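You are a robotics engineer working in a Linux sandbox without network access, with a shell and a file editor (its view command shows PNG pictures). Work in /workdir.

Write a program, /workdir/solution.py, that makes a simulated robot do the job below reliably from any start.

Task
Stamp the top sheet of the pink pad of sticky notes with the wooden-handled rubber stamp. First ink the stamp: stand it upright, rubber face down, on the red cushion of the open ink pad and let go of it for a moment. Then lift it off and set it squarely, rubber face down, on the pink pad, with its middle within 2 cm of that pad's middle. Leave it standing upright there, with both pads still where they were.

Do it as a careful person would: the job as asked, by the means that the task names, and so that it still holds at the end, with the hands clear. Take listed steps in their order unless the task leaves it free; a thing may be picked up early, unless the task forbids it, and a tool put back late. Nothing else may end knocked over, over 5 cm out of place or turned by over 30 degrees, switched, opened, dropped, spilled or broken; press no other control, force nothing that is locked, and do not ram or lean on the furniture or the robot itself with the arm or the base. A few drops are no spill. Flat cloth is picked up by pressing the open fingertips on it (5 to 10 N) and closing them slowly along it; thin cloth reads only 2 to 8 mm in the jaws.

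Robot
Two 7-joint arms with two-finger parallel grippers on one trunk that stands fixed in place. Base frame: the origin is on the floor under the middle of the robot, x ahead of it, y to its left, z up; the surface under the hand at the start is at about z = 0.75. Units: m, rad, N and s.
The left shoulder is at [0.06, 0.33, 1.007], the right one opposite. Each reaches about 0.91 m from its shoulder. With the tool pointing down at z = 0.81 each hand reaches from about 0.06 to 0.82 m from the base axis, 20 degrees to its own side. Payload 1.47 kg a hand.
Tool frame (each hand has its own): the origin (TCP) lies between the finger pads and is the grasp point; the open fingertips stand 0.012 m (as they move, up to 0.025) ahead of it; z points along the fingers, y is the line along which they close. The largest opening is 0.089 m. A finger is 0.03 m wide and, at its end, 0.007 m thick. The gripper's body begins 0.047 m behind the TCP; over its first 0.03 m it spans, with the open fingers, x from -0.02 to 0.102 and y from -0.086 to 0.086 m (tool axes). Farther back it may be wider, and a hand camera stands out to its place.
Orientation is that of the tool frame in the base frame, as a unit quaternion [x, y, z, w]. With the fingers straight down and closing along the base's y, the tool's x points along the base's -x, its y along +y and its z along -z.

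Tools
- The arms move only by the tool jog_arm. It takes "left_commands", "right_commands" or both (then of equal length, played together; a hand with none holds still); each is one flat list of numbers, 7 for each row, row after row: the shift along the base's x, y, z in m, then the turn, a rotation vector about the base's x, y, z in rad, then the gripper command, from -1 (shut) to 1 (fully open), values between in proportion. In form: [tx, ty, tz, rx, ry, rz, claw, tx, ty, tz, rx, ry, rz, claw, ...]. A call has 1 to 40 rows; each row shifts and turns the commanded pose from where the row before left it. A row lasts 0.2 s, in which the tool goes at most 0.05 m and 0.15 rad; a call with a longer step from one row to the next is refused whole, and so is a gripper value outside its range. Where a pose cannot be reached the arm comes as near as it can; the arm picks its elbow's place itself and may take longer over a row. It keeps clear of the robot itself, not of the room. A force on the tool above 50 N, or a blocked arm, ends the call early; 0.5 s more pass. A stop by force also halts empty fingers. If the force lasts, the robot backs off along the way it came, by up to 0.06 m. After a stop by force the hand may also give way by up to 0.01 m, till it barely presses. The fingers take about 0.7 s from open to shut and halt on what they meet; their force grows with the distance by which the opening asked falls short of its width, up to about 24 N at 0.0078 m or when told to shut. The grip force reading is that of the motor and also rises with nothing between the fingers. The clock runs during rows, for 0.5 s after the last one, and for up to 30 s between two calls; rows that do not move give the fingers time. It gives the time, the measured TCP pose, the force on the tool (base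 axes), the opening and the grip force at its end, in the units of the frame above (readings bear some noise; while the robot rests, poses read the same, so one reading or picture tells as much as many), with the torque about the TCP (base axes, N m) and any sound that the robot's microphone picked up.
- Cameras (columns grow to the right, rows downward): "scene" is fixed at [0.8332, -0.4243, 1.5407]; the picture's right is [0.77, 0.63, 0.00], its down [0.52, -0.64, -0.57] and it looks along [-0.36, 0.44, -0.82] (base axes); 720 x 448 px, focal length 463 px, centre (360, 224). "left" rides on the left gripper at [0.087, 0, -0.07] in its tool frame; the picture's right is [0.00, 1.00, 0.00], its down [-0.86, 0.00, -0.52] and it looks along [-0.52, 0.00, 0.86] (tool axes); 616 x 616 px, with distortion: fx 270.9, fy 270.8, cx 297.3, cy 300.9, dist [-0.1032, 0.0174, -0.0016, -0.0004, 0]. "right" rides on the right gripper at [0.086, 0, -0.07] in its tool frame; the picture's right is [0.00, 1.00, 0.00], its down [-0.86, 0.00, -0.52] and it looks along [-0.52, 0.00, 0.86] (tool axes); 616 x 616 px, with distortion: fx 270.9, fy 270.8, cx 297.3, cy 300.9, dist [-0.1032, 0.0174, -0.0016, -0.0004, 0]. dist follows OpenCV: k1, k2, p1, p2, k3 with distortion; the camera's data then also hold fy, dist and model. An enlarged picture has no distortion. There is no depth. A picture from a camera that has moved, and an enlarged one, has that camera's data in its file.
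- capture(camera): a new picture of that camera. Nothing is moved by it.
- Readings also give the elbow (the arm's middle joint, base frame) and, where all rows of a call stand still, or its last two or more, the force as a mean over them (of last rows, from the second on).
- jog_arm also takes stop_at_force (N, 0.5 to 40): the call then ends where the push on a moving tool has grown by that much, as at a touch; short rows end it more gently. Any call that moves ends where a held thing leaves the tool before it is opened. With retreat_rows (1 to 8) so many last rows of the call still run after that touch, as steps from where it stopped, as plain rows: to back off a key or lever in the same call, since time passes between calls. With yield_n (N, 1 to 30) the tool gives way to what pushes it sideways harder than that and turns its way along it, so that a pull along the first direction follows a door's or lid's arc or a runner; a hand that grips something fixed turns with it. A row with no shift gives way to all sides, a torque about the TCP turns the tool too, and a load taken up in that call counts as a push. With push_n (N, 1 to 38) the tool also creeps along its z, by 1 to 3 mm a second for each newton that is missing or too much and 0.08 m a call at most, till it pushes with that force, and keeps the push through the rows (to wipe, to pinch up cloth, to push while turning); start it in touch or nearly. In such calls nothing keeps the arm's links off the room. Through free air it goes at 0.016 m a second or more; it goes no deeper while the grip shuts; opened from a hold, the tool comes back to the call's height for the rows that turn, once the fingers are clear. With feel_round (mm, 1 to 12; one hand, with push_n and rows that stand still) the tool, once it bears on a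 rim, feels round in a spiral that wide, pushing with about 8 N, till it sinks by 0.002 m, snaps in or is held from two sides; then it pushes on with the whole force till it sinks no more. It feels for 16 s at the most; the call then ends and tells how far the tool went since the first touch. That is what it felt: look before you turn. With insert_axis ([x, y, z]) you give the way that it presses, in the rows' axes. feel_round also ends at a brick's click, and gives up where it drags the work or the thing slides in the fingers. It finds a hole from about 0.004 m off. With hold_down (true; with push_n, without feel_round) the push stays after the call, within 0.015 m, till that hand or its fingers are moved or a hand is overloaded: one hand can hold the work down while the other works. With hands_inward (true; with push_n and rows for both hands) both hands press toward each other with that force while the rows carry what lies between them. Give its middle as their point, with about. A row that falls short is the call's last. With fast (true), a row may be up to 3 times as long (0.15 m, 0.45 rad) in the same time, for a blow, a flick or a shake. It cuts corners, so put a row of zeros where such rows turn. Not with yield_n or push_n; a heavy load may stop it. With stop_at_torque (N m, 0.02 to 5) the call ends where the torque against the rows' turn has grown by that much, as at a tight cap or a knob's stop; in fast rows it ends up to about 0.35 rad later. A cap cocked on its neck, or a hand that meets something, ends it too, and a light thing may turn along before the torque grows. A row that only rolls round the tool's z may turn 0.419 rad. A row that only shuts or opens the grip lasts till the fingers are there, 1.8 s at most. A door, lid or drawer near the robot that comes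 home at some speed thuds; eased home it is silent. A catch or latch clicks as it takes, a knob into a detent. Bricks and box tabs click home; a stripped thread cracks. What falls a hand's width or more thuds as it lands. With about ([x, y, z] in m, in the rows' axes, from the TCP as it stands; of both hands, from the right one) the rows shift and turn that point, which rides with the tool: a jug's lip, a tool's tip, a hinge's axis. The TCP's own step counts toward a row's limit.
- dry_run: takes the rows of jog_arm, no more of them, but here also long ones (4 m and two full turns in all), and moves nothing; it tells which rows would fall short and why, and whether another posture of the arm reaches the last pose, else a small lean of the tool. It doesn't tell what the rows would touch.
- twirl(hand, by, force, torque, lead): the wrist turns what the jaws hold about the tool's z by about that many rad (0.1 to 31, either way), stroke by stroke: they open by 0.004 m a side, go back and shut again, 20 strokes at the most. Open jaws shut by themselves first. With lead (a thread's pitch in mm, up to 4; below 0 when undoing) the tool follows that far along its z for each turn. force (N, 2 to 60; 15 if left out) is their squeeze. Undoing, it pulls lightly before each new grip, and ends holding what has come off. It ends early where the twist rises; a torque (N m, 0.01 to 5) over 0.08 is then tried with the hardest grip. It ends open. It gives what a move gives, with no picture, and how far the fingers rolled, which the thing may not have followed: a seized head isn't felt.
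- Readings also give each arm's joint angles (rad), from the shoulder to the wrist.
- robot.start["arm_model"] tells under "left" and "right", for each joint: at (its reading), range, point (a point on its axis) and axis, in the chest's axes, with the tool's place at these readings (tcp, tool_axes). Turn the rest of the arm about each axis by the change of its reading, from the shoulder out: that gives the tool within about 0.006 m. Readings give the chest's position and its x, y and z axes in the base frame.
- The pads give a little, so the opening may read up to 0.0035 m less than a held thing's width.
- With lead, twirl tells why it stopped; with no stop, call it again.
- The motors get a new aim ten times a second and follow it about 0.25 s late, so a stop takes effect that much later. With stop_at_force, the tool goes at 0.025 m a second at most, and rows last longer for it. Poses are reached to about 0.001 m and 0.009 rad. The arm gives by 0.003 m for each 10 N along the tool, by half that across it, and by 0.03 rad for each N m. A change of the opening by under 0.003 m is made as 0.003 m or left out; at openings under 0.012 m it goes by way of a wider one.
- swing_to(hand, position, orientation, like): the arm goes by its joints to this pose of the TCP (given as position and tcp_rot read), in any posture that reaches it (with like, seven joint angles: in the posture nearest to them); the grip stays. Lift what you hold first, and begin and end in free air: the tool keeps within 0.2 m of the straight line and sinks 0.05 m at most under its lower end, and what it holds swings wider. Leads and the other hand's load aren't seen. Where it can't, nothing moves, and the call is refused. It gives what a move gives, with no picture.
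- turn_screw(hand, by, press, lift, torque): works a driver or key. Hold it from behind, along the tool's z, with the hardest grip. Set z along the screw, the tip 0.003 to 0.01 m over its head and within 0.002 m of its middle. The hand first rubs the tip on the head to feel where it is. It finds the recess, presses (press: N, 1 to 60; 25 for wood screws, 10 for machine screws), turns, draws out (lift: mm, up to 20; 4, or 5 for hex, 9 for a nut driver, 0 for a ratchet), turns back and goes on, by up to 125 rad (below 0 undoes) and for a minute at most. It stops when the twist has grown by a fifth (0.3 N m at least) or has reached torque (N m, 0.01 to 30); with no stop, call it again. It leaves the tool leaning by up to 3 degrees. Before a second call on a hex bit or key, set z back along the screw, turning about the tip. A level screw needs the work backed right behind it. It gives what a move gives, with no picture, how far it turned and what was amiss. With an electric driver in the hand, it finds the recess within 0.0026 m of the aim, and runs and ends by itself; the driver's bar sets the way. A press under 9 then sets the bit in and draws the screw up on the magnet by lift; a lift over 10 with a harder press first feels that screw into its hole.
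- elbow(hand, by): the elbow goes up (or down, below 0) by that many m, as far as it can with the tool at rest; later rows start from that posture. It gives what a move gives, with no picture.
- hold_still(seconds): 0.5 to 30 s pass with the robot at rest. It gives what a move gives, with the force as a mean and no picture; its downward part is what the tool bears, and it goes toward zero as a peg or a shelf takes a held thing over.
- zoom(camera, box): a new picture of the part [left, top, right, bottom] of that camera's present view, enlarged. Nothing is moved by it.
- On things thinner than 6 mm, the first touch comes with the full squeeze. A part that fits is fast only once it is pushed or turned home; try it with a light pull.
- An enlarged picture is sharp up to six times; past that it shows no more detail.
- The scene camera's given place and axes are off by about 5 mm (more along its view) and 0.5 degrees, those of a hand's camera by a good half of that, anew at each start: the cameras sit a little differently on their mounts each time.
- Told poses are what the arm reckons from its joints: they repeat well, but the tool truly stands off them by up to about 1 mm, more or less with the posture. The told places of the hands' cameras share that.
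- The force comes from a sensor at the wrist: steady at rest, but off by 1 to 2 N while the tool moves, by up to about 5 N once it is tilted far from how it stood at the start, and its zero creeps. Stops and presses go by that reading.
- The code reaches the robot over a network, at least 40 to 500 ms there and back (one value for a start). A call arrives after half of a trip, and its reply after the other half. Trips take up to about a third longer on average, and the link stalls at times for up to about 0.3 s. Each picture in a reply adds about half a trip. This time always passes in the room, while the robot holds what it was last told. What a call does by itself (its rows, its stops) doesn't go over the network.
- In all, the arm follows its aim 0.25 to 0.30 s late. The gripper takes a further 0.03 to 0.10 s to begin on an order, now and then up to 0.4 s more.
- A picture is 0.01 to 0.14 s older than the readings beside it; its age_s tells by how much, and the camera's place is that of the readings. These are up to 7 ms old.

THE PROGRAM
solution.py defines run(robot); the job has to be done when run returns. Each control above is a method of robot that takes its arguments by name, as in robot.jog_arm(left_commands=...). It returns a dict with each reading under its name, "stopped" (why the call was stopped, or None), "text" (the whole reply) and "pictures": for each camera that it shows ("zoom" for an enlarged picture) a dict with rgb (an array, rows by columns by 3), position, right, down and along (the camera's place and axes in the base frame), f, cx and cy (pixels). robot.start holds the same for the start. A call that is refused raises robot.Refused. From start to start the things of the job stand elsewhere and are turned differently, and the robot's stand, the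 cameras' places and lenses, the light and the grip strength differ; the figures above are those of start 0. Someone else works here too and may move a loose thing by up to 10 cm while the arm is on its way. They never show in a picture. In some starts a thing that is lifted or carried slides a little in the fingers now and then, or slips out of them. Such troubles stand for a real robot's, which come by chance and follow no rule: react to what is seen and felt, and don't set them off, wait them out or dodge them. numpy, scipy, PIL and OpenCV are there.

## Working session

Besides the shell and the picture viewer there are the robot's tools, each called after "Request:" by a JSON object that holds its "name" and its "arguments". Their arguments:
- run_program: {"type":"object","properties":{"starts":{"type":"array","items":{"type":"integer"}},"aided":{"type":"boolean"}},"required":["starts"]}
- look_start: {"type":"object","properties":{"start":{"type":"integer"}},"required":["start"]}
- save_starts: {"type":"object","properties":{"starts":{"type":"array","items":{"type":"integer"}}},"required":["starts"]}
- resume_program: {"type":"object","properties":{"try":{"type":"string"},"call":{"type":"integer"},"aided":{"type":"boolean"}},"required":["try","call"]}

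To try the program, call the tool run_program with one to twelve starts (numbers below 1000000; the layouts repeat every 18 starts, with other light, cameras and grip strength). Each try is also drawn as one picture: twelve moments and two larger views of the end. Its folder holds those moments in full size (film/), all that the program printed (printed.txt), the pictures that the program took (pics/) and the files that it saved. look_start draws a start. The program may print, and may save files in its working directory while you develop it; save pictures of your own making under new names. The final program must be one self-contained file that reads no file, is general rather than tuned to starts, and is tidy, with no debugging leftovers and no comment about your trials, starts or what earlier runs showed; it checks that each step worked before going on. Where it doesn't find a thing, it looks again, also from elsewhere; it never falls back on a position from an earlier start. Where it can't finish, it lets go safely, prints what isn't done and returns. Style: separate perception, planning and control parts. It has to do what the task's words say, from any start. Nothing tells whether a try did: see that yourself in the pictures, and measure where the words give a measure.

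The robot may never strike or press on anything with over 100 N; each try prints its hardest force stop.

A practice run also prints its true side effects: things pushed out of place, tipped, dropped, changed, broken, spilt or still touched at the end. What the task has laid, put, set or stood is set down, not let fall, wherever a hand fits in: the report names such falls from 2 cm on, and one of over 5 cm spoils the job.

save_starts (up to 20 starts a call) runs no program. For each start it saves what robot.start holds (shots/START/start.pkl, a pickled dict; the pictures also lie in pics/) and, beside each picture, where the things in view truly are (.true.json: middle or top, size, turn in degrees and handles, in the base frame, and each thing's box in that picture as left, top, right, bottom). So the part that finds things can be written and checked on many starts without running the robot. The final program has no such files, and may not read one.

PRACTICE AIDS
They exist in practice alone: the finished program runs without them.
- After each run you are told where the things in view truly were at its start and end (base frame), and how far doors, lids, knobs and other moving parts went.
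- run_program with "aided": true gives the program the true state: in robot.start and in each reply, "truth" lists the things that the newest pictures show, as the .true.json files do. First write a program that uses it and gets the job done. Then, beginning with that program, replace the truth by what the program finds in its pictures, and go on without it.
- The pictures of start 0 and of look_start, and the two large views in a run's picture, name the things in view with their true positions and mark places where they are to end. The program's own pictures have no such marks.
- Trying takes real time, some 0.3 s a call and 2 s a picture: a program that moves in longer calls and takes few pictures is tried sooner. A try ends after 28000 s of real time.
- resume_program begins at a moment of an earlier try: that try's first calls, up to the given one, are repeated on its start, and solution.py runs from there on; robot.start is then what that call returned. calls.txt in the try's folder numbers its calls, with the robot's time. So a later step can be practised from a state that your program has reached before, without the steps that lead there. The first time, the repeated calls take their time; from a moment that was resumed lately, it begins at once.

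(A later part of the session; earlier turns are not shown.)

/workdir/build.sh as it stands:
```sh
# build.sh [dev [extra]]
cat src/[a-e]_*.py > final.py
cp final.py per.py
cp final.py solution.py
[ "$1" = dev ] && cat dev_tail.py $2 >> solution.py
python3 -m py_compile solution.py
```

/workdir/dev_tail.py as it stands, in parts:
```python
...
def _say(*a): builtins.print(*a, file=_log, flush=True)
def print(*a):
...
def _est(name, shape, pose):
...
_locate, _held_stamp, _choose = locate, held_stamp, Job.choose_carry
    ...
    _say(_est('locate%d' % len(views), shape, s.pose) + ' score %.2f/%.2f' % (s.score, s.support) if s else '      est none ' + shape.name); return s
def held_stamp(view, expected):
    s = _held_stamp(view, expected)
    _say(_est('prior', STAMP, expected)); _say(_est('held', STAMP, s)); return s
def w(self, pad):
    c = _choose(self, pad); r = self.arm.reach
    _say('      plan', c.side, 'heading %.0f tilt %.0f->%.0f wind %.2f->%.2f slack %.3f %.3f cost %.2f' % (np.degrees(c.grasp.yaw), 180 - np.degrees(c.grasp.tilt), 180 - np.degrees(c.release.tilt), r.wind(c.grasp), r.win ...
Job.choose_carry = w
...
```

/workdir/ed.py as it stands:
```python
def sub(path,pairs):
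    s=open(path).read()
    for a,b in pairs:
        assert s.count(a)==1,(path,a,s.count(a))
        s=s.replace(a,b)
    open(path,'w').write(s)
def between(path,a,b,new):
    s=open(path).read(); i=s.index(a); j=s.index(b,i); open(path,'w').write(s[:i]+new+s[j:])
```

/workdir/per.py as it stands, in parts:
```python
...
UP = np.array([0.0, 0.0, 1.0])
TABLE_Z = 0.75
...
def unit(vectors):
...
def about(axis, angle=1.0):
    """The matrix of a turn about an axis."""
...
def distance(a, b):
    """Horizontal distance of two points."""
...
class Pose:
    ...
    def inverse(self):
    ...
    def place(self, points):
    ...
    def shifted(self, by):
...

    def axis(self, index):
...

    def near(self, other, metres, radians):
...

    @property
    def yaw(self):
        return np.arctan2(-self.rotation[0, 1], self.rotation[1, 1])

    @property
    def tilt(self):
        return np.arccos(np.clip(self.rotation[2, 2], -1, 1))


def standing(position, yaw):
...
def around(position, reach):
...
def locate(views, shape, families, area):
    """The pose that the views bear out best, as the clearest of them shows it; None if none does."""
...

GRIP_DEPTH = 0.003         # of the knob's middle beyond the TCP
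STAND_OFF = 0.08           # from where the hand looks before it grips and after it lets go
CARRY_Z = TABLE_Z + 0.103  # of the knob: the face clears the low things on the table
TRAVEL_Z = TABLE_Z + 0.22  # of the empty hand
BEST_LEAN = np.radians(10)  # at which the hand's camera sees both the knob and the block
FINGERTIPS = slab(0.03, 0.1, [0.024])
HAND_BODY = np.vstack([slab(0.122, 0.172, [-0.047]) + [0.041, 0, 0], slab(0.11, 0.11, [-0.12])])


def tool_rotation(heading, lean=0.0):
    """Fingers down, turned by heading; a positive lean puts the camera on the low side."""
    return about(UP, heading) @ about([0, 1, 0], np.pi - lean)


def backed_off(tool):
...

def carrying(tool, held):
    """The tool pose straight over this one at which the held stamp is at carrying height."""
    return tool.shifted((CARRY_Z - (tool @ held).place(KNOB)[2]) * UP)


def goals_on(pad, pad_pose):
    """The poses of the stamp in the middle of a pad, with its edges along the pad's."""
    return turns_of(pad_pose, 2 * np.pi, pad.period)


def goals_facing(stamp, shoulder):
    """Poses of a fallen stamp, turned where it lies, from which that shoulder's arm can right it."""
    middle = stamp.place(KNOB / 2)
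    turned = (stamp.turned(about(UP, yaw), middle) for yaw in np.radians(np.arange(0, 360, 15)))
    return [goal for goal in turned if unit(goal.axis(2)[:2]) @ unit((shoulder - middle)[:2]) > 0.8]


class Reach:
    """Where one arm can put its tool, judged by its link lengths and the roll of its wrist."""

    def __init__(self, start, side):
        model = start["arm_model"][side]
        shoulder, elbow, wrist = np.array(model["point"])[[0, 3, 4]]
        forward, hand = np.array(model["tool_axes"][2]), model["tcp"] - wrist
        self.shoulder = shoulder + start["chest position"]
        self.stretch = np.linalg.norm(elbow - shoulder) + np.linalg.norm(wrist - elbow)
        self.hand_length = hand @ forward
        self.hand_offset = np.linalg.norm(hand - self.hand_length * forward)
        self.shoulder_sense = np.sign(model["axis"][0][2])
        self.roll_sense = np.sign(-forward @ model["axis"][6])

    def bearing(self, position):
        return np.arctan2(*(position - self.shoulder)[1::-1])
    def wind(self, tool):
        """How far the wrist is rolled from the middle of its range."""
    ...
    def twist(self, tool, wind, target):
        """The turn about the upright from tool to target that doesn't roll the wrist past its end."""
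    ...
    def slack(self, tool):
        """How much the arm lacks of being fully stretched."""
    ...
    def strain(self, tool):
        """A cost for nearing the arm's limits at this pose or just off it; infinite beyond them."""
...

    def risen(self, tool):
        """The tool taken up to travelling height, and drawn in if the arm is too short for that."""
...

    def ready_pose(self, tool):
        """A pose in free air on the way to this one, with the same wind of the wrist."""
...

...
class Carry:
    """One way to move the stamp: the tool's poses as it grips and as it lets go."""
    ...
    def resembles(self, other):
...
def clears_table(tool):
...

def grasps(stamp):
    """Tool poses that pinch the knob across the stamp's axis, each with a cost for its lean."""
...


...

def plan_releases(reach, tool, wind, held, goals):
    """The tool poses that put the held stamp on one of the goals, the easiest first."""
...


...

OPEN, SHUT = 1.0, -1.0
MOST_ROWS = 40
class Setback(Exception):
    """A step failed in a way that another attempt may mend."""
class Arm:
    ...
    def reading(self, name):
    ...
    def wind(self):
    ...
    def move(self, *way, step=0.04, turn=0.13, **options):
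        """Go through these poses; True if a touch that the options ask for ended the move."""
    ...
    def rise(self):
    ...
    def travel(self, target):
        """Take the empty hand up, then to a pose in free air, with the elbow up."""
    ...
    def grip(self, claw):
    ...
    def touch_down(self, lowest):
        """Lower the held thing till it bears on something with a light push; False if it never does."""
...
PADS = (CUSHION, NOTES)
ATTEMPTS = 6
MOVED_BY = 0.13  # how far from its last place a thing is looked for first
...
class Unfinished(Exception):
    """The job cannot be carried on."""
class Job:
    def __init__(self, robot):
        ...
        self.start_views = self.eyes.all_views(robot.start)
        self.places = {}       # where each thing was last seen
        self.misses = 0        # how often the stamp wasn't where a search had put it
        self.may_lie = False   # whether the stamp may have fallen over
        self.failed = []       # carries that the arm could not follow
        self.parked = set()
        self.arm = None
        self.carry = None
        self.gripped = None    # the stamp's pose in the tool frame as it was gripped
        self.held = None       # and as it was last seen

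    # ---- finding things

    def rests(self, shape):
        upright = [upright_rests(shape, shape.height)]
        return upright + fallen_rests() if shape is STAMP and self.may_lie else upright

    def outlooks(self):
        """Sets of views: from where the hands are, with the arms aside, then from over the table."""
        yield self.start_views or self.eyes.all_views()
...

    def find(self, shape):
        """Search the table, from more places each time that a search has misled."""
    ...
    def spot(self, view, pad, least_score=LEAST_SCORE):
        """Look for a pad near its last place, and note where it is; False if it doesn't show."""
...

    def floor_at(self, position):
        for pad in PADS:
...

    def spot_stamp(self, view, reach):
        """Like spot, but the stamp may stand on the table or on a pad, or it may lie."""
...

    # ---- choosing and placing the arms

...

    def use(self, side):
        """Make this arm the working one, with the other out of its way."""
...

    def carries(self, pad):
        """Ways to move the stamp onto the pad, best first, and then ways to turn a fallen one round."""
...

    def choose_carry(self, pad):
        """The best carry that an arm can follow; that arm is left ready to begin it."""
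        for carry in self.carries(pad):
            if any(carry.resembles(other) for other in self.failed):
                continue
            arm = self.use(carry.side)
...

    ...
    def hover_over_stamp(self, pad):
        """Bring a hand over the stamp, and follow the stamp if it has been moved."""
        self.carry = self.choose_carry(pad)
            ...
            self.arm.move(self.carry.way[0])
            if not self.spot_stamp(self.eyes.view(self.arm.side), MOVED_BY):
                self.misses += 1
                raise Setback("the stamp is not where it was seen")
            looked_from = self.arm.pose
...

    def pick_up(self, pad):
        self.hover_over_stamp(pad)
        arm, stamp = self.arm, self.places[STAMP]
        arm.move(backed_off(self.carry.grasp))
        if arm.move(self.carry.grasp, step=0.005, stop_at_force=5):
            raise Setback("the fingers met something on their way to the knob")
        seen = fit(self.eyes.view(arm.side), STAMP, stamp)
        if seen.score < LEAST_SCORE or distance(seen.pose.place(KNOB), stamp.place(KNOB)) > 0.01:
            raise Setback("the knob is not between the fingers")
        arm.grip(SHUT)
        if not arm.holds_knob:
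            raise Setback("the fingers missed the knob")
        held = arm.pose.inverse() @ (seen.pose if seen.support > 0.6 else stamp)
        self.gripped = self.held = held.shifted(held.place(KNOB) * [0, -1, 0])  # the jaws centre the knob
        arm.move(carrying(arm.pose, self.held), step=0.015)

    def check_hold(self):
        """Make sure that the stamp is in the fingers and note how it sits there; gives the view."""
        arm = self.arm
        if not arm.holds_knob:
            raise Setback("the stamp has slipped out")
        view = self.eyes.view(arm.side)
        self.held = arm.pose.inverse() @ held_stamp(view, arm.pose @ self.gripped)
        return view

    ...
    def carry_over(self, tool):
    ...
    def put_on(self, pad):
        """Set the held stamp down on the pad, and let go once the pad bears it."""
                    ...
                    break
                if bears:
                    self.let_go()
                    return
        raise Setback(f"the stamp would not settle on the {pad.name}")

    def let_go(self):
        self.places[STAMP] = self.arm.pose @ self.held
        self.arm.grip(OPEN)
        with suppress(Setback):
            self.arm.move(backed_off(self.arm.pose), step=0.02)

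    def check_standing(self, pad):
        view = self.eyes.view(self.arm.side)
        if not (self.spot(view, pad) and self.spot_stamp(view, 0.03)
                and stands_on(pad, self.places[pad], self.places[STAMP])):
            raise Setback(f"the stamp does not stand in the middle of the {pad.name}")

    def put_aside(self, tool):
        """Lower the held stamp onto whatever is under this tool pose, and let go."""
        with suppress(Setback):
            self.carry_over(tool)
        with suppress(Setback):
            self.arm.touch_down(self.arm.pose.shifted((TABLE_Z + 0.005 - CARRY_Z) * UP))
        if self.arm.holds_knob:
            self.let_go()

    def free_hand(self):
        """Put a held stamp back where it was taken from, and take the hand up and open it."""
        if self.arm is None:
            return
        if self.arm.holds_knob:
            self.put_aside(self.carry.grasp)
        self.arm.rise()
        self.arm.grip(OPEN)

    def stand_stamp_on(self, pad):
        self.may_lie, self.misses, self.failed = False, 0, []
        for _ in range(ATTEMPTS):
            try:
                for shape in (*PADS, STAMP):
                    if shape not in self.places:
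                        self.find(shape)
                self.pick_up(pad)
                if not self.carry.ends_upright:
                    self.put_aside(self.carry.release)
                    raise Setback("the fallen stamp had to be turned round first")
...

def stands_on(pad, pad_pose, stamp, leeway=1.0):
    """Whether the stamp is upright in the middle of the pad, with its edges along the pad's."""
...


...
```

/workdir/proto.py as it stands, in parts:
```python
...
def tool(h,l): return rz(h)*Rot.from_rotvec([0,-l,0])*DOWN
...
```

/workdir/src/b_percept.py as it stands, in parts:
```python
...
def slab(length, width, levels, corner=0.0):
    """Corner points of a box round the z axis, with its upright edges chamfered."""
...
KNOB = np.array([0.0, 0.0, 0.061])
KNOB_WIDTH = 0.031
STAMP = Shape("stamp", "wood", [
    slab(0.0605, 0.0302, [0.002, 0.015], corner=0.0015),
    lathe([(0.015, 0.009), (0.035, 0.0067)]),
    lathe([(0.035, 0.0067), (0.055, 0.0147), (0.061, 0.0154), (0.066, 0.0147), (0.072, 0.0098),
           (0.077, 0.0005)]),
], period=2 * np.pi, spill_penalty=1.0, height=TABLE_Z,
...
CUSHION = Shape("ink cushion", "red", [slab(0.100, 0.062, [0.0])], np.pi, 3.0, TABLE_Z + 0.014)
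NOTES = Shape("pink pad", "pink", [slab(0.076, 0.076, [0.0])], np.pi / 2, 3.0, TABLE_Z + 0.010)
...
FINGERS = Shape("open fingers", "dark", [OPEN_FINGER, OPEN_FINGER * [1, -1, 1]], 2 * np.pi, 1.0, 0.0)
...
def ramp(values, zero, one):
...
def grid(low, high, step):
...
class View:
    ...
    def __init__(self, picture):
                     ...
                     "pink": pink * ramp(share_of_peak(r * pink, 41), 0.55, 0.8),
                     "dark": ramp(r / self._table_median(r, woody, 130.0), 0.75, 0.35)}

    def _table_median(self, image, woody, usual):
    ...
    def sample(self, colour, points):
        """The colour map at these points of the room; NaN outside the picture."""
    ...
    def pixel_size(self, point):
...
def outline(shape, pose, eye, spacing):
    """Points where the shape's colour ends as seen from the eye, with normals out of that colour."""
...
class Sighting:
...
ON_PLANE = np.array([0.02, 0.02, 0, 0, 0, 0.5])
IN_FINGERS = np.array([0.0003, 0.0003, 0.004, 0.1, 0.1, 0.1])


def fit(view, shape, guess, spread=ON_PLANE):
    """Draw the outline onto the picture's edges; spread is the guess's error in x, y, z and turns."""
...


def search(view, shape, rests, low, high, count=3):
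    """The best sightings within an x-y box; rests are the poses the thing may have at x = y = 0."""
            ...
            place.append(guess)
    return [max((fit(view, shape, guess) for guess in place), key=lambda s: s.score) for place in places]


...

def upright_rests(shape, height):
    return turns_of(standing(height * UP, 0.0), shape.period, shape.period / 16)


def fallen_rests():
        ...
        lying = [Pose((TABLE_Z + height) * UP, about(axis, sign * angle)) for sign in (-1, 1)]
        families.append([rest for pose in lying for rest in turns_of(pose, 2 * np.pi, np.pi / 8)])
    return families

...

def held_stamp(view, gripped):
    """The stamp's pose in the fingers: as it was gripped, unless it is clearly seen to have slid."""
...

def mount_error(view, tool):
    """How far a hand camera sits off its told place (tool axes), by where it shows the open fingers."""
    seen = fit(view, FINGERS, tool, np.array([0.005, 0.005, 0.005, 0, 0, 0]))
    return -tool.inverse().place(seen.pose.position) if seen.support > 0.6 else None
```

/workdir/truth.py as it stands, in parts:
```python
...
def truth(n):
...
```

View /workdir/pics/m.png

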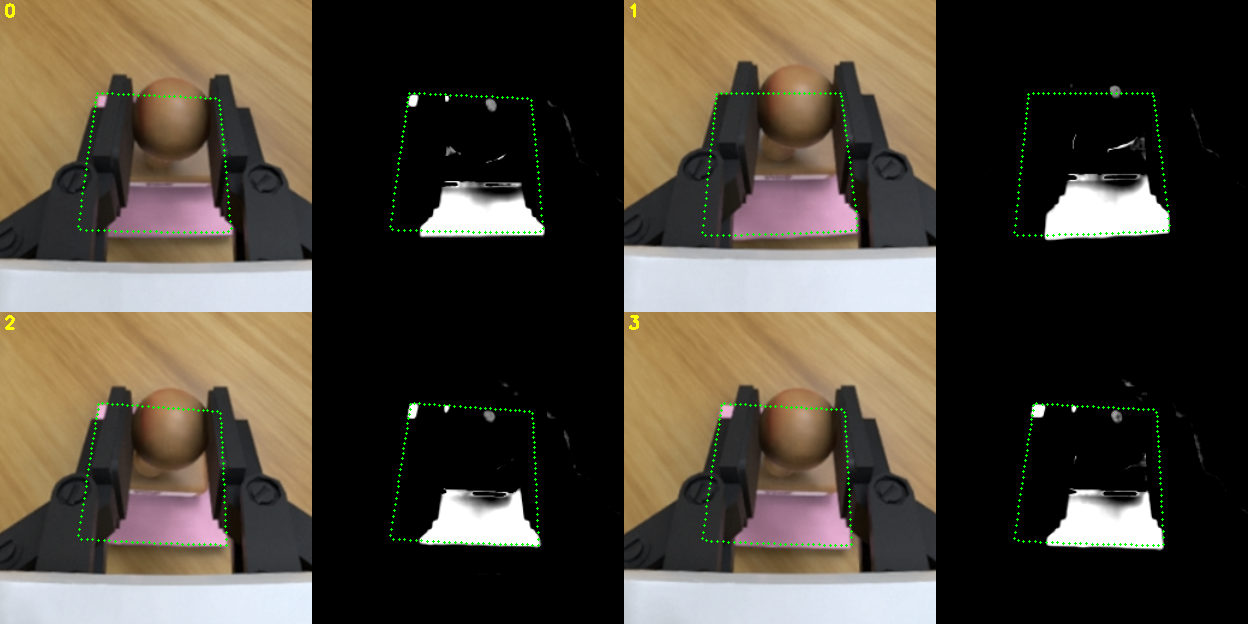

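```bash
cd /workdir && cp -r src src_v7 && cat t7.py t11.py && python3 - <<'E'
from truth import *
T=truth(0)
for k,t in T.items(): print(k,{a:b for a,b in t.items() if a not in('name','box')})
E
grep -h "capture" runs/007_start34/log.txt | sed -n '7,12p' | cut -c1-200; sed -n 1,12p runs/007_start34/printed.txt
```

```text
from per import *; from truth import *; import time
for n in range(18):
    s=start(n); T=truth(n); R={k:Reach(s,k) for k in('left','right')}
    st=standing(np.array(T['rubber stamp']['centre'])-[0,0,.039],np.radians(T['rubber stamp']['yaw']))
    P={CUSHION:standing(T['cushion']['top'],np.radians(T['cushion']['yaw'])),NOTES:standing(np.array(T['sticky notes']['centre'])+[0,0,.005],np.radians(T['sticky notes']['yaw']))}
    w={'left':2.6,'right':-2.6}; line=str(n); t0=time.time()
    near=min(R,key=lambda k:max(distance(R[k].shoulder,p.position) for p in [st,*P.values()]))
    for pad in PADS:
        C=sorted((c for k in R for c in plan_carries(k,R[k],w[k],st,goals_on(pad,P[pad]),0 if k==near else 1.5)),key=lambda c:c.cost); c=C[0]; r=R[c.side]
        line+=' | %s h%4.0f lean %3.0f wind %5.2f %5.2f slack %.3f %.3f cost %.2f n=%d'%(c.side[0],np.degrees(c.grasp.yaw),np.degrees(np.arcsin(-c.grasp.rotation[2,0])),r.wind(c.grasp),r.wind(c.release),r.slack(c.grasp),r.slack(c.release),c.cost,len(C))
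        st=c.release@c.held; w[c.side]=r.wind(c.release)
    print(line,'%.1fs'%(time.time()-t0))
from per import *; from truth import *; import collections
rng=np.random.default_rng(1); cnt=collections.Counter()
F=fallen_rests()
for n in range(18):
    s=start(n); T=truth(n); R={k:Reach(s,k) for k in('left','right')}
    st=np.array(T['rubber stamp']['centre'])
    P={CUSHION:standing(T['cushion']['top'],np.radians(T['cushion']['yaw'])),NOTES:standing(np.array(T['sticky notes']['centre'])+[0,0,.005],np.radians(T['sticky notes']['yaw']))}
    for pad,a in ((CUSHION,st),(NOTES,P[CUSHION].position)):
      for fam in (0,1):
        for k in range(4):
            u=rng.random(); p=(a*(1-u)+P[pad].position*u+rng.normal(0,.02,3))*[1,1,0]
            lie=F[fam][rng.integers(32)].shifted(p)
            ok=lambda goals:sorted((c for k in R for c in plan_carries(k,R[k],0,lie,goals,0)),key=lambda c:c.cost)
            C=ok(goals_on(pad,P[pad])); other=NOTES if pad is CUSHION else CUSHION
            if C: key='direct %s'%('steep' if 180-np.degrees(C[0].release.tilt)>50 and C[0].release.rotation[2,0]>0 else 'flip')
            elif (D:=ok(goals_facing(lie,R['right'].shoulder))): key='turn '+str(bool([c for k in R for c in plan_carries(k,R[k],0,D[0].release@D[0].held,goals_on(pad,P[pad]),0)]))
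            elif ok(turns_of(standing([*lie.place([0,0,.03])[:2],TABLE_Z],0),2*np.pi,np.pi/6)): key='table'
            else: key='none'
            cnt[pad.colour,fam,key]+=1
for k in sorted(cnt): print(k,cnt[k])
rubber stamp {'centre': [0.581, -0.066, 0.789], 'size': [0.062, 0.032, 0.078], 'yaw': -85.0, 'tilt': 0, 'foot_top_z': [0.75, 0.828], 'handles': [[0.581, -0.066, 0.811]]}
cushion {'top': [0.535, 0.1, 0.764], 'size': [0.096, 0.058], 'yaw': -45.0}
sticky notes {'centre': [0.769, -0.144, 0.755], 'size': [0.076, 0.076, 0.01], 'yaw': -160.0, 'tilt': 0, 'foot_top_z': [0.75, 0.76]}
marker pen {'centre': [0.515, -0.162, 0.759], 'size': [0.135, 0.02, 0.018], 'yaw': -86.0, 'tilt': 0, 'foot_top_z': [0.75, 0.768]}
ink pad {'centre': [0.561, 0.126, 0.758], 'size': [0.11, 0.144, 0.016], 'yaw': -45.0, 'tilt': 0, 'foot_top_z': [0.75, 0.766]}
order card {'centre': [0.718, 0.165, 0.75], 'corners': [[0.76, 0.226, 0.75], [0.685, 0.231, 0.75], [0.676, 0.104, 0.75], [0.751, 0.099, 0.75]], 'top_z': 0.75, 'own_corners': [[0.685, 0.231, 0.75], [0.676, 0.104, 0.75], [0.751, 0.099, 0.75], [0.76, 0.226, 0.75]], 'lies_open': 1.0}
31 capture right pick_up<stand_stamp_on ('TRUE stamp', [0.557, 0.131, 0.803], -3.0, 0, [0.557, 0.131, 0.825], 'cush', [0.559, 0.132], -6.0, 'notes', [0.604, -0.144], 101.0)
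38 capture scene outlooks<find ('TRUE stamp', [0.597, -0.117, 0.772], -3.0, 79, [0.596, -0.138, 0.776], 'cush', [0.559, 0.132], -6.0, 'notes', [0.604, -0.144], 101.0)
39 capture left outlooks<find ('TRUE stamp', [0.597, -0.117, 0.772], -3.0, 79, [0.596, -0.138, 0.776], 'cush', [0.559, 0.132], -6.0, 'notes', [0.604, -0.144], 101.0)
40 capture right outlooks<find ('TRUE stamp', [0.597, -0.117, 0.772], -3.0, 79, [0.596, -0.138, 0.776], 'cush', [0.559, 0.132], -6.0, 'notes', [0.604, -0.144], 101.0)
44 capture right hover_over_stamp<pick_up ('TRUE stamp', [0.597, -0.117, 0.772], -3.0, 79, [0.596, -0.138, 0.776], 'cush', [0.559, 0.132], -6.0, 'notes', [0.604, -0.144], 101.0)
48 capture right pick_up<stand_stamp_on ('TRUE stamp', [0.597, -0.117, 0.772], -3.0, 79, [0.596, -0.138, 0.776], 'cush', [0.559, 0.132], -6.0, 'notes', [0.604, -0.144], 101.0)
Trying again: stopped in row 12 (right hand): the held thing left the tool; the commanded pose is now the measured one
Trying again: the fingers missed the knob
Done: the inked stamp stands on the pink pad.
```

```bash
cd /workdir && python3 - <<'E'
from ed import *
# ---------------- geometry
sub('src/a_head.py',[('''    @property
    def tilt(self):
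        return np.arccos(np.clip(self.rotation[2, 2], -1, 1))
''','''    @property
    def tilt(self):
        return np.arccos(np.clip(self.rotation[2, 2], -1, 1))

    @property
    def lean(self):
        """Of a tool, from fingers straight down; positive with its camera on the low side."""
        return np.arctan2(-self.rotation[2, 0], -self.rotation[2, 2])
''')])
# ---------------- perception
P='src/b_percept.py'
sub(P,[('''                     "dark": ramp(r / self._table_median(r, woody, 130.0), 0.75, 0.35)}''',
'''                     "dark": ramp(r / self._table_median(r, woody, 130.0), 0.75, 0.35),
                     "table": woody * ramp(np.abs(redder), 12, 9)}'''),
('''IN_FINGERS = np.array([0.0003, 0.0003, 0.004, 0.1, 0.1, 0.1])
''','''IN_FINGERS = np.array([0.0003, 0.0003, 0.004, 0.1, 0.1, 0.1])
ANYHOW = np.array([0.02, 0.02, 0.01, 0.15, 0.15, 0.5])
'''),
("max((fit(view, shape, guess) for guess in place), key=lambda s: s.score) for place in places]","best_of(fit([view], shape, guess) for guess in place) for place in places]"),
("seen = fit(view, FINGERS","seen = fit([view], FINGERS"),
('''def upright_rests(shape, height):
    return turns_of(standing(height * UP, 0.0), shape.period, shape.period / 16)
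''','''def rests_like(shape, pose):
    """The poses at x = y = 0 in which the thing rests as it does in this one."""
    return turns_of(pose.shifted(pose.position * [-1, -1, 0]), shape.period, shape.period / 16)


def upright_rests(shape):
    return rests_like(shape, standing(shape.height * UP, 0.0))
'''),
("families.append([rest for pose in lying for rest in turns_of(pose, 2 * np.pi, np.pi / 8)])","families.append([rest for pose in lying for rest in rests_like(STAMP, pose)])"),
])
between(P,'def fit(view','def search(','''def best_of(sightings):
    return max(sightings, key=lambda sighting: sighting.score, default=None)


def edge_width(view, pose):
    return max(0.0018, 2 * view.pixel_size(pose.position))


def judge(views, shape, pose):
    """The sighting of a shape in exactly this pose."""
    marks = []
    for view in views:
        width = edge_width(view, pose)
        points, normals = outline(shape, pose, view.eye, 0.0025)
        offsets, strength = find_edges(view, shape, points, normals, 2 * width, width)
        marks.append((contrast(view, shape, points, normals, 1.2 * width),
                      np.mean((strength > 0.2) & (np.abs(offsets) < 0.7 * width))))
    return Sighting(pose, *map(float, np.mean(marks, axis=0)))


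def fit(views, shape, guess, spread=ON_PLANE):
    """Draw the outline onto the pictures' edges; spread is the guess's error in x, y, z and turns."""
    pose, total = guess, np.zeros(6)
    width = max(edge_width(view, guess) for view in views)
    for reach in np.maximum([0.008, 0.006, 0.005, 0.004, 0.003, 0.003, 0.002, 0.002], width):
        pivot, edges = pose.place(shape.parts[-1].mean(axis=0)), []
        for view in views:
            points, normals = outline(shape, pose, view.eye, 0.0025)
            slopes = np.hstack([normals, np.cross(points - pivot, normals)]) * spread
            edges.append((slopes, *find_edges(view, shape, points, normals, reach, width)))
        slopes, offsets, strength = map(np.concatenate, zip(*edges))
        change = np.zeros(6)
        for _ in range(3):
            misses = (offsets - slopes @ change) / (0.3 * reach)
            weights = ramp(strength, 0.12, 0.5) / (1 + misses ** 2) ** 2 / (0.6 * reach) ** 2
            weighted = slopes.T * weights
            change = np.linalg.solve(weighted @ slopes + np.eye(6), weighted @ offsets - total)
        total += change
        change = change * spread
        pose = pose.turned(about(change[3:]), pivot).shifted(change[:3])
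    return judge(views, shape, pose)


''')
between(P,'def held_stamp','def mount_error','''def resting_stamp(views, area):
    """The stamp's pose, standing, lying or leaning on something, from views of two sides; or None."""
    guesses = []
    for view in views:
        for rests in (upright_rests(STAMP), *fallen_rests()):
            for found in search(view, STAMP, rests, *area, count=2):
                ray = view.eye - found.pose.position
                guesses += [found.pose.shifted(lift * ray / ray[2]) for lift in (0.0, 0.012)]
    best = best_of(fit(views, STAMP, guess, ANYHOW) for guess in guesses)
    if best is None or best.score < LEAST_SCORE:
        return None
    pose = fit(views, STAMP, best.pose, ANYHOW).pose
    return standing(pose.position, pose.yaw) if pose.tilt < 0.1 else pose


def held_stamp(view, gripped, pinch_axis):
    """The stamp's pose in the fingers: as it was gripped, unless it is clearly seen to have slid."""
    slid = fit([view], STAMP, gripped, IN_FINGERS)
    if slid.score > CLEAR_SCORE and not slid.pose.near(gripped, 0.009, 0.11):
        return slid.pose
    kept = fit([view], STAMP, gripped, ON_PLANE / 4)
    if kept.score > CLEAR_SCORE:
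        return kept.pose
    swings = (gripped.turned(about(pinch_axis, angle), gripped.place(KNOB))
              for angle in np.radians(np.arange(-90, 91, 12)))
    swung = best_of(fit([view], STAMP, guess, IN_FINGERS) for guess in swings)
    return swung.pose if swung.score > max(kept.score + 0.12, LEAST_SCORE) else gripped


def bareness(views, place, radius):
    """The share of the table round this place that the views show to be bare."""
    shifts = grid(np.full(2, -radius), np.full(2, radius), 0.005)
    points = np.append(place[:2], TABLE_Z) + shifts[np.linalg.norm(shifts, axis=1) <= radius]
    return np.nan_to_num([view.sample("table", points) for view in views]).max(axis=0).mean()


''')
# ---------------- planning
C='src/c_plan.py'
between(C,'GRIP_DEPTH =','def tool_rotation','''STAND_OFF = 0.08           # from where the hand looks before it grips and after it lets go
CARRY_GAP = 0.044          # under the carried stamp: it clears the low things on the table
LOOK_Z = TABLE_Z + 0.15    # of the hand while it inspects the stamp
TRAVEL_Z = TABLE_Z + 0.22  # of the empty hand
BEST_LEAN = np.radians(10)  # at which the hand's camera sees both the knob and the block
FINGER_SWEEP = np.array([[x, y, z] for x in (-0.015, 0.015) for y in (-0.033, -0.016, 0.016, 0.033)
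                         for z in (0.0, 0.012, 0.024)])
HAND_BODY = np.vstack([slab(0.122, 0.172, [-0.047]) + [0.041, 0, 0], slab(0.11, 0.11, [-0.12])])


''')
between(C,'def carrying','class Reach','''def carrying(tool, held):
    """The tool pose straight over this one at which the held stamp is at carrying height."""
    lowest = (tool @ held).place(np.vstack(STAMP.parts))[:, 2].min()
    return tool.shifted((TABLE_Z + CARRY_GAP - lowest) * UP)


def floor_under(points, pads):
    """The height of the table or of the pad under each point; pads maps their shapes to their poses."""
    heights = np.full(len(points), TABLE_Z)
    for pad, pose in pads.items():
        over = np.abs(pose.inverse().place(points)[:, :2]) < pad.parts[0][:, :2].max(axis=0) + 0.007
        heights[over.all(axis=1)] = pad.height + 0.001
    return heights


def goals_on(pad, pad_pose):
    """The poses of the stamp in the middle of a pad, with its edges along the pad's."""
    return turns_of(pad_pose, 2 * np.pi, pad.period)


def goals_standing(place):
    return turns_of(standing([*place[:2], TABLE_Z], 0.0), 2 * np.pi, np.pi / 6)


def goals_facing(stamp, place, shoulder):
    """Poses of a fallen stamp at this place from which that shoulder's arm can right it."""
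    moved = stamp.shifted((place - stamp.place(KNOB / 2)) * [1, 1, 0])
    turned = (moved.turned(about(UP, yaw), place) for yaw in np.radians(np.arange(0, 360, 15)))
    return [goal for goal in turned if unit(goal.axis(2)[:2]) @ unit((shoulder - place)[:2]) > 0.8]


''')
between(C,'    def risen(self','    def ready_pose','''    def drawn_in(self, tool):
        """The tool pose, moved towards the shoulder if the arm is too short for it."""
        inward = unit((self.shoulder - tool.position) * [1, 1, 0])
        return tool.shifted(1.3 * max(0.035 - self.slack(tool), 0) * inward)

    def risen(self, tool):
        return self.drawn_in(tool.shifted(max(TRAVEL_Z - tool.position[2], 0) * UP))

    def viewpoints(self, place):
        """Two poses side by side from which the hand's camera looks down on this place."""
        over = Pose(np.append(place[:2], LOOK_Z), tool_rotation(self.bearing(place) + np.pi))
        return [self.drawn_in(over.shifted(over.rotation @ [-0.03, side, 0])) for side in (-0.06, 0.06)]

''')
between(C,'def grasps(','def plan_releases','''def grasps(stamp, pads):
    """Tool poses that pinch the knob across the stamp's axis, each with a cost for a scant hold."""
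    knob = stamp.place(KNOB)
    lying = stamp.tilt > 1
    depth = 0.011 if lying else 0.003  # of the knob's middle beyond the TCP
    for heading in np.radians(np.arange(0, 360, 10)):
        for lean in np.radians(np.arange(-65, 36, 5)):
            rotation = tool_rotation(heading, lean)
            _, along_y, along_z = stamp.axis(2) @ rotation
            if abs(along_y) > 0.3 or along_z > 0.6:
                continue
            grasp = Pose(knob - depth * rotation[:, 2], rotation)
            if lying:
                # The fingers stay above the pads, and above whatever the knob lies on.
                sweep = grasp.place(FINGER_SWEEP)
                floor = np.maximum(floor_under(sweep, pads), knob[2] - KNOB_WIDTH / 2)
                grasp = grasp.shifted(max((floor + 0.002 - sweep[:, 2]).max(), 0) * UP)
            x, _, z = grasp.inverse().place(knob)
            scant = max(abs(x) - 0.006, z - 0.017, 0)
            if scant < 0.0055 and clears_table(grasp):
                yield grasp, 150 * scant + lying * abs(along_y)


def plan_carries(side, reach, wind, stamp, pads, goals, handicap):
    """The ways for one arm, whose wrist now has this wind, to move the stamp to one of the goals."""
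    carries = []
    for grasp, cost in grasps(stamp, pads):
        held, grasp_wind = grasp.inverse() @ stamp, reach.wind(grasp)
        cost += handicap + 0.1 * abs(grasp_wind - wind) + reach.strain(grasp)
        for goal in goals if cost < np.inf else []:
            release = goal @ held.inverse()
            if release.lean < np.radians(-36) or not clears_table(release):
                continue
            total = (cost + 2 * abs(release.lean - BEST_LEAN) + (release.lean < -0.05)
                     + reach.strain(release) + 0.2 * abs(reach.twist(grasp, grasp_wind, release)))
            if total < np.inf:
                carries.append(Carry(side, grasp, release, held, total))
    return carries


''')
sub(C,[('''    @property
    def ends_upright(self):
        return (self.release @ self.held).tilt < 0.1

''',''),('''    """Fingers down, turned by heading; a positive lean puts the camera on the low side."""
''','')])
E
sed -n 1,200p src/e_job.py >/dev/null; sh build.sh dev
cat > t7.py <<'E'
from per import *; from truth import *; import collections
rng=np.random.default_rng(0); cnt=collections.Counter()
for n in range(18):
    s=start(n); T=truth(n); R={k:Reach(s,k) for k in('left','right')}
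    for rep in range(10):
        st=standing(np.array(T['rubber stamp']['centre'])-[0,0,.039],np.radians(T['rubber stamp']['yaw']))
        P={CUSHION:standing(T['cushion']['top'],np.radians(T['cushion']['yaw'])),NOTES:standing(np.array(T['sticky notes']['centre'])+[0,0,.005],np.radians(T['sticky notes']['yaw']))}
        d=about(UP,rng.random()*7)@[.1,0,0]; which=rep%3 if rep else -1
        if which==0: st=st.shifted(d)
        elif which>0: P[PADS[which-1]]=P[PADS[which-1]].shifted(d)
        for pad in PADS:
            C=sorted((c for k in R for c in plan_carries(k,R[k],0,st,P,goals_on(pad,P[pad]),0)),key=lambda c:c.cost)
            cnt[which,pad.colour,bool(C)]+=1
            if not C: print(n,which,pad.colour,st.position.round(2),P[pad].position.round(2)); break
            st=C[0].release@C[0].held
print(sorted(cnt.items()))
E
python3 t7.py
```

```text
14 2 pink [0.61 0.13 0.76] [ 0.91 -0.16  0.76]
14 2 pink [0.61 0.13 0.76] [ 0.92 -0.12  0.76]
[((-1, 'pink', True), 18), ((-1, 'red', True), 18), ((0, 'pink', True), 54), ((0, 'red', True), 54), ((1, 'pink', True), 54), ((1, 'red', True), 54), ((2, 'pink', False), 2), ((2, 'pink', True), 52), ((2, 'red', True), 54)]
```

```bash
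cd /workdir && python3 - <<'E'
from ed import *
D='src/d_control.py'
sub(D,[('OPEN, SHUT = 1.0, -1.0','OPEN, AJAR, SHUT = 1.0, 0.17, -1.0'),
('''    @property
    def holds_knob(self):
        return self.claw == SHUT and abs(self.reading("opening") - KNOB_WIDTH) < 0.007
''','''    @property
    def holds_something(self):
        return self.claw == SHUT and self.reading("opening") > 0.006

    @property
    def holds_knob(self):
        return self.claw == SHUT and abs(self.reading("opening") - KNOB_WIDTH) < 0.007
''')])
J='src/e_job.py'
sub(J,[('ATTEMPTS = 6','ATTEMPTS = 10')])
between(J,'        self.places = {}','    def outlooks','''        self.places = {}        # where each thing was last seen
        self.bare_place = None  # where there is room to put a fallen stamp
        self.disturbed = False  # whether the stamp may have fallen over
        self.misses = 0         # how often the stamp wasn't where a search had put it
        self.failed = []        # carries that the arm could not follow
        self.blocked = []       # grasps at which the fingers met something else
        self.parked = set()
        self.arm = None
        self.carry = None
        self.gripped = None     # the stamp's pose in the tool frame as it was gripped
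        self.held = None        # and as it was last seen

    # ---- finding things

    def rests(self, shape):
        return [upright_rests(shape)] + (fallen_rests() if shape is STAMP and self.disturbed else [])

''')
between(J,'    def floor_at','    # ---- choosing','''    def spot_stamp(self, view):
        """Note where the stamp is; False unless it rests as it did, close to its last place."""
        last = self.places[STAMP]
        seen = locate([view], STAMP, [rests_like(STAMP, last)], around(last.position, MOVED_BY))
        if seen:
            self.places[STAMP] = seen.pose
        return bool(seen) and distance(seen.pose.place(KNOB), last.place(KNOB)) < 0.03

    def inspect(self):
        """Look round the stamp's last place from two sides, to see where and how it now rests."""
        place = self.places[STAMP].place(KNOB / 2)
        arm, views = self.use(self.main_arm().side), []
        viewpoints = arm.reach.viewpoints(place)
        arm.travel(arm.reach.risen(viewpoints[0]))
        for tool in viewpoints:
            with suppress(Setback):
                arm.move(tool)
            views.append(self.eyes.view(arm.side))
            for pad in PADS:
                self.spot(views[-1], pad, CLEAR_SCORE)
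        stamp = resting_stamp(views, around(place, MOVED_BY))
        if stamp is None:
            del self.places[STAMP]
            self.misses += 1
            raise Setback("the stamp is not near its last place")
        self.places[STAMP], place = stamp, stamp.place(KNOB / 2)
        between_pads = np.mean([self.places[pad].position for pad in PADS], axis=0)
        self.bare_place = max([place, *grid(*around(between_pads, 0.09), 0.02)],
                              key=lambda p: bareness(views, p, 0.065) - 0.2 * distance(p, place))

''')
between(J,'    def carries(self','    def choose_carry','''    def main_arm(self):
        return min(self.arms.values(), key=lambda arm: max(
            distance(arm.reach.shoulder, place.position) for place in self.places.values()))

    def carries(self, pad):
        """Ways to move the stamp onto the pad, best first; then ways to a better grip on a fallen one."""
        stamp, pads, main = self.places[STAMP], {p: self.places[p] for p in PADS}, self.main_arm()
        choices = [goals_on(pad, pads[pad])]
        if stamp.tilt > 0.2:
            choices.append(goals_standing(self.bare_place))
            choices.append(goals_facing(stamp, self.bare_place, main.reach.shoulder))
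        for goals in choices:
            carries = [carry for side, arm in self.arms.items() for carry in plan_carries(
                side, arm.reach, arm.wind, stamp, pads, goals, handicap=0.0 if arm is main else 1.5)]
            yield from sorted(carries, key=lambda carry: carry.cost)

''')
sub(J,[('''            if any(carry.resembles(other) for other in self.failed):
''','''            if (any(carry.resembles(other) for other in self.failed)
                    or any(carry.grasp.near(other, 0.02, 0.3) for other in self.blocked)):
'''),
('''            if not self.spot_stamp(self.eyes.view(self.arm.side), MOVED_BY):
                self.misses += 1
''','''            if not self.spot_stamp(self.eyes.view(self.arm.side)):
'''),
('"""Bring a hand over the stamp, and follow the stamp if it has been moved."""','"""Bring a hand to the stamp, and plan the carry anew by what its camera shows from there."""'),
("held_stamp(view, arm.pose @ self.gripped)","held_stamp(view, arm.pose @ self.gripped, arm.pose.axis(1))"),
('''                if bears:
                    self.let_go()
                    return
''','''                if bears:
                    self.let_go()
                    stamp = self.places[STAMP]
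                    self.places[STAMP] = standing([*stamp.position[:2], pad.height], stamp.yaw)
                    return
'''),
])
between(J,'    def pick_up','    def check_hold','''    def pick_up(self, pad):
        self.hover_over_stamp(pad)
        arm, stamp, grasp = self.arm, self.places[STAMP], self.carry.grasp
        arm.move(backed_off(grasp))
        arm.grip(claw_round(stamp))
        if arm.move(grasp.shifted(0.03 * UP), grasp, step=0.005, stop_at_force=5):
            self.blocked.append(grasp)
            raise Setback("the fingers met something on their way to the knob")
        seen = fit([self.eyes.view(arm.side)], STAMP, stamp)
        if seen.score < LEAST_SCORE or distance(seen.pose.place(KNOB), stamp.place(KNOB)) > 0.01:
            raise Setback("the knob is not between the fingers")
        arm.grip(SHUT)
        if not arm.holds_knob:
            arm.grip(claw_round(stamp))
            self.blocked.append(grasp)
            raise Setback("the fingers missed the knob")
        held = arm.pose.inverse() @ (seen.pose if seen.support > 0.6 else stamp)
        self.gripped = self.held = held.shifted(held.place(KNOB) * [0, -1, 0])  # the jaws centre the knob
        arm.move(carrying(arm.pose, self.held), step=0.015)

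''')
between(J,'    def let_go','def stands_on','''    def let_go(self):
        self.places[STAMP] = self.arm.pose @ self.held
        self.arm.grip(claw_round(self.places[STAMP]))
        with suppress(Setback):
            self.arm.move(backed_off(self.arm.pose), step=0.02)

    def check_standing(self, pad):
        view = self.eyes.view(self.arm.side)
        self.spot(view, pad)
        if not (self.spot_stamp(view) and stands_on(pad, self.places[pad], self.places[STAMP])):
            raise Setback(f"the stamp does not stand in the middle of the {pad.name}")

    def put_aside(self, tool):
        """Lower the held stamp onto whatever is under this tool pose, and let go."""
        arm = self.arm
        with suppress(Setback):
            self.carry_over(tool)
        if arm.holds_something:
            with suppress(Setback):
                arm.touch_down(arm.pose.shifted((TABLE_Z + 0.01 - arm.pose.position[2]) * UP))
        if arm.holds_something:
            self.let_go()

    def free_hand(self):
        """Put a held stamp back where it was taken from, and take the hand up and open it."""
        arm = self.arm
        if arm is None:
            return
        if arm.holds_something:
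            self.put_aside(self.carry.grasp)
        if arm.claw == SHUT:
            self.places[STAMP] = arm.pose @ self.held  # about where it slipped out
        arm.rise()
        arm.grip(OPEN)

    def stand_stamp_on(self, pad):
        self.disturbed, self.misses, self.failed, self.blocked = False, 0, [], []
        for _ in range(ATTEMPTS):
            try:
                for shape in (*PADS, STAMP):
                    if shape not in self.places:
                        self.find(shape)
                if self.disturbed:
                    self.inspect()
                self.pick_up(pad)
                if not stands_on(pad, self.places[pad], self.carry.release @ self.carry.held):
                    self.put_aside(self.carry.release)
                    raise Setback("the fallen stamp needs another grip")
                self.put_on(pad)
                self.check_standing(pad)
                return
            except Setback as setback:
                print(f"Trying again: {setback}")
                if self.carry and not self.arm.in_posture:
                    self.failed.append(self.carry)
                self.disturbed = True
            finally:
                self.free_hand()
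        raise Unfinished(f"{ATTEMPTS} attempts failed")


def claw_round(stamp):
    """How wide the fingers are round the knob: narrow when it lies, as they are then near the table."""
    return AJAR if stamp.tilt > 1 else OPEN


''')
sub('dev_tail.py',[('''def held_stamp(view, expected):
    s = _held_stamp(view, expected)''','''_resting = resting_stamp
def resting_stamp(views, area):
    s = _resting(views, area)
    t = _T.get('rubber stamp')
    _say(_est('resting', STAMP, s) + ' knob err %s true tilt %s score %.2f' % (((s.place(KNOB) - t['handles'][0]) * 1000).round().astype(int).tolist(), t['tilt'], judge(views, STAMP, s).score) if s else '      est none resting'); return s
def held_stamp(view, expected, axis):
    s = _held_stamp(view, expected, axis)'''),
("180 - np.degrees(c.grasp.tilt), 180 - np.degrees(c.release.tilt)","np.degrees(c.grasp.lean), np.degrees(c.release.lean)"),("heading %.0f tilt %.0f","heading %.0f lean %.0f")])
E
cat > dev_topple.py <<'E'

# dev: let the stamp fall over first, to practise righting it
_stand = Job.stand_stamp_on
def _topple(self, pad):
    rng = np.random.default_rng(int(self.arms['left'].reading('elbow')[0] * 1e4 + 1e4) + SEED)
    if pad is PADS[int(rng.random() < .6)]:
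        for s in (*PADS, STAMP):
            if s not in self.places: self.find(s)
        st = self.places[STAMP]; F = fallen_rests(); pads = {p: self.places[p] for p in PADS}
        plans = lambda lie: sorted((c for side, arm in self.arms.items() for c in plan_carries(side, arm.reach, arm.wind, self.places[STAMP], pads, [lie], 0 if arm is self.main_arm() else 2)), key=lambda c: c.cost)
        for _ in range(80):
            u = rng.choice([rng.random(), .85, .9, .2]); at = st.position * (1 - u) + pads[pad].position * u + rng.normal(0, .015, 3)
            lie = F[int(rng.random() < FAMILY1)][rng.integers(32)]
            lie = lie.turned(about(np.cross(lie.axis(2), UP), .5), lie.position)
            lie = lie.shifted((at - lie.place(KNOB / 2)) * [1, 1, 0] + 0.035 * UP)
            if plans(lie): break
        self.carries = lambda pad: plans(lie)
        try:
            self.pick_up(pad); self.carry_over(self.carry.release); self.arm.move(self.carry.release, step=0.005, stop_at_force=3); self.arm.grip(OPEN); self.places[STAMP] = lie
        except Setback as e: print('laying', e)
        self.free_hand(); del self.carries; _say('=========== LAID')
        def pick(p):
            del self.pick_up; self.carry = None; raise Setback('laid')
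        self.pick_up = pick
    _stand(self, pad)
Job.stand_stamp_on = _topple
FAMILY1 = 0.25; SEED = 0
E
sh build.sh dev dev_topple.py
cat > t11.py <<'E'
from per import *; from truth import *; import collections
rng=np.random.default_rng(1); cnt=collections.Counter()
F=fallen_rests()
for n in range(18):
    s=start(n); T=truth(n); R={k:Reach(s,k) for k in('left','right')}
    st=np.array(T['rubber stamp']['centre'])
    P={CUSHION:standing(T['cushion']['top'],np.radians(T['cushion']['yaw'])),NOTES:standing(np.array(T['sticky notes']['centre'])+[0,0,.005],np.radians(T['sticky notes']['yaw']))}
    mid=(P[CUSHION].position+P[NOTES].position)/2
    main=min(R,key=lambda k:max(distance(R[k].shoulder,p) for p in [st,*(q.position for q in P.values())]))
    for pad,a in ((CUSHION,st),(NOTES,P[CUSHION].position)):
      for fam in (0,1):
        for k in range(3):
            u=rng.random(); p=(a*(1-u)+P[pad].position*u+rng.normal(0,.02,3))*[1,1,0]
            lie=F[fam][rng.integers(32)].shifted(p)
            ends=lie.place(np.array([[0,0,0.007],KNOB])); h=floor_under(ends,P)-TABLE_Z
            lie=lie.turned(about(unit(np.cross(lie.axis(2),UP)),(h[1]-h[0])/.055),ends[0]).shifted(h[0]*UP)
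            key=''; bare=mid+rng.normal(0,.04,3)
            for step in range(3):
                ok=lambda goals:sorted((c for k in R for c in plan_carries(k,R[k],0,lie,P,goals,0 if k==main else 1.5)),key=lambda c:c.cost)
                if ok(goals_on(pad,P[pad])): key+='direct'; break
                elif (D:=ok(goals_standing(bare))): key+='stand '; lie=D[0].release@D[0].held
                elif (D:=ok(goals_facing(lie,bare,R[main].shoulder))):
                    key+='turn '; g=D[0].release@D[0].held
                    lie=min(F[fam],key=lambda r:np.linalg.norm(r.rotation-g.rotation)).shifted(g.position*[1,1,0])
                else: key+='none'; break
            cnt[fam,key]+=1
            if 'direct' not in key: print(n,pad.colour,fam,key,lie.position.round(2),h.round(3),lie.axis(2).round(2))
for k in sorted(cnt): print(k,cnt[k])
E
python3 t11.py | tail -40
```

```text
0 pink 1 none [ 0.77 -0.11  0.8 ] [0.011 0.   ] [ 0.81  0.33 -0.49]
4 pink 0 none [0.58 0.01 0.77] [0. 0.] [-0.71  0.71  0.  ]
5 red 0 none [ 0.64 -0.04  0.77] [0. 0.] [ 0.38 -0.92  0.  ]
9 pink 1 none [ 0.63 -0.06  0.78] [0. 0.] [ 0.67  0.67 -0.3 ]
10 red 1 turn turn turn  [ 0.73 -0.21  0.78] [0.    0.015] [-0.67 -0.67 -0.3 ]
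10 pink 0 none [ 0.75 -0.25  0.77] [0. 0.] [ 1. -0.  0.]
10 pink 1 turn turn turn  [ 0.81 -0.16  0.78] [0. 0.] [-0.95  0.   -0.3 ]
12 red 1 turn turn turn  [0.7  0.02 0.78] [0. 0.] [-0.67 -0.67 -0.3 ]
12 pink 0 none [0.56 0.11 0.78] [0.015 0.   ] [-0.89  0.37 -0.27]
14 red 0 none [0.62 0.15 0.78] [0.015 0.   ] [-0.   -0.96 -0.27]
14 pink 1 none [ 0.76 -0.04  0.78] [0. 0.] [ 0.95  0.   -0.3 ]
17 red 0 turn none [0.62 0.07 0.77] [0. 0.] [-1.  0.  0.]
17 red 1 turn turn turn  [ 0.69 -0.03  0.78] [0. 0.] [-0.67 -0.67 -0.3 ]
(0, 'direct') 65
(0, 'none') 5
(0, 'stand direct') 9
(0, 'turn direct') 28
(0, 'turn none') 1
(1, 'direct') 61
(1, 'none') 3
(1, 'stand direct') 4
(1, 'turn direct') 35
(1, 'turn stand direct') 1
(1, 'turn turn turn ') 4
```

```bash
cd /workdir && python3 - <<'E'
from ed import *
between('src/e_job.py','        choices = [goals_on(pad','            yield from sorted(carries','''        choices = [(goals_on(pad, pads[pad]), pads)]
        if stamp.tilt > 0.2:
            facing = goals_facing(stamp, self.bare_place, main.reach.shoulder)
            # As a last resort the fingers feel for room beside a pad.
            choices += [(goals_standing(self.bare_place), pads), (facing, pads), (facing, {})]
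        for goals, obstacles in choices:
            carries = [carry for side, arm in self.arms.items() for carry in plan_carries(
                side, arm.reach, arm.wind, stamp, obstacles, goals, handicap=0.0 if arm is main else 1.5)]
''')
E
sh build.sh dev dev_topple.py
```

```text
(no output)
```

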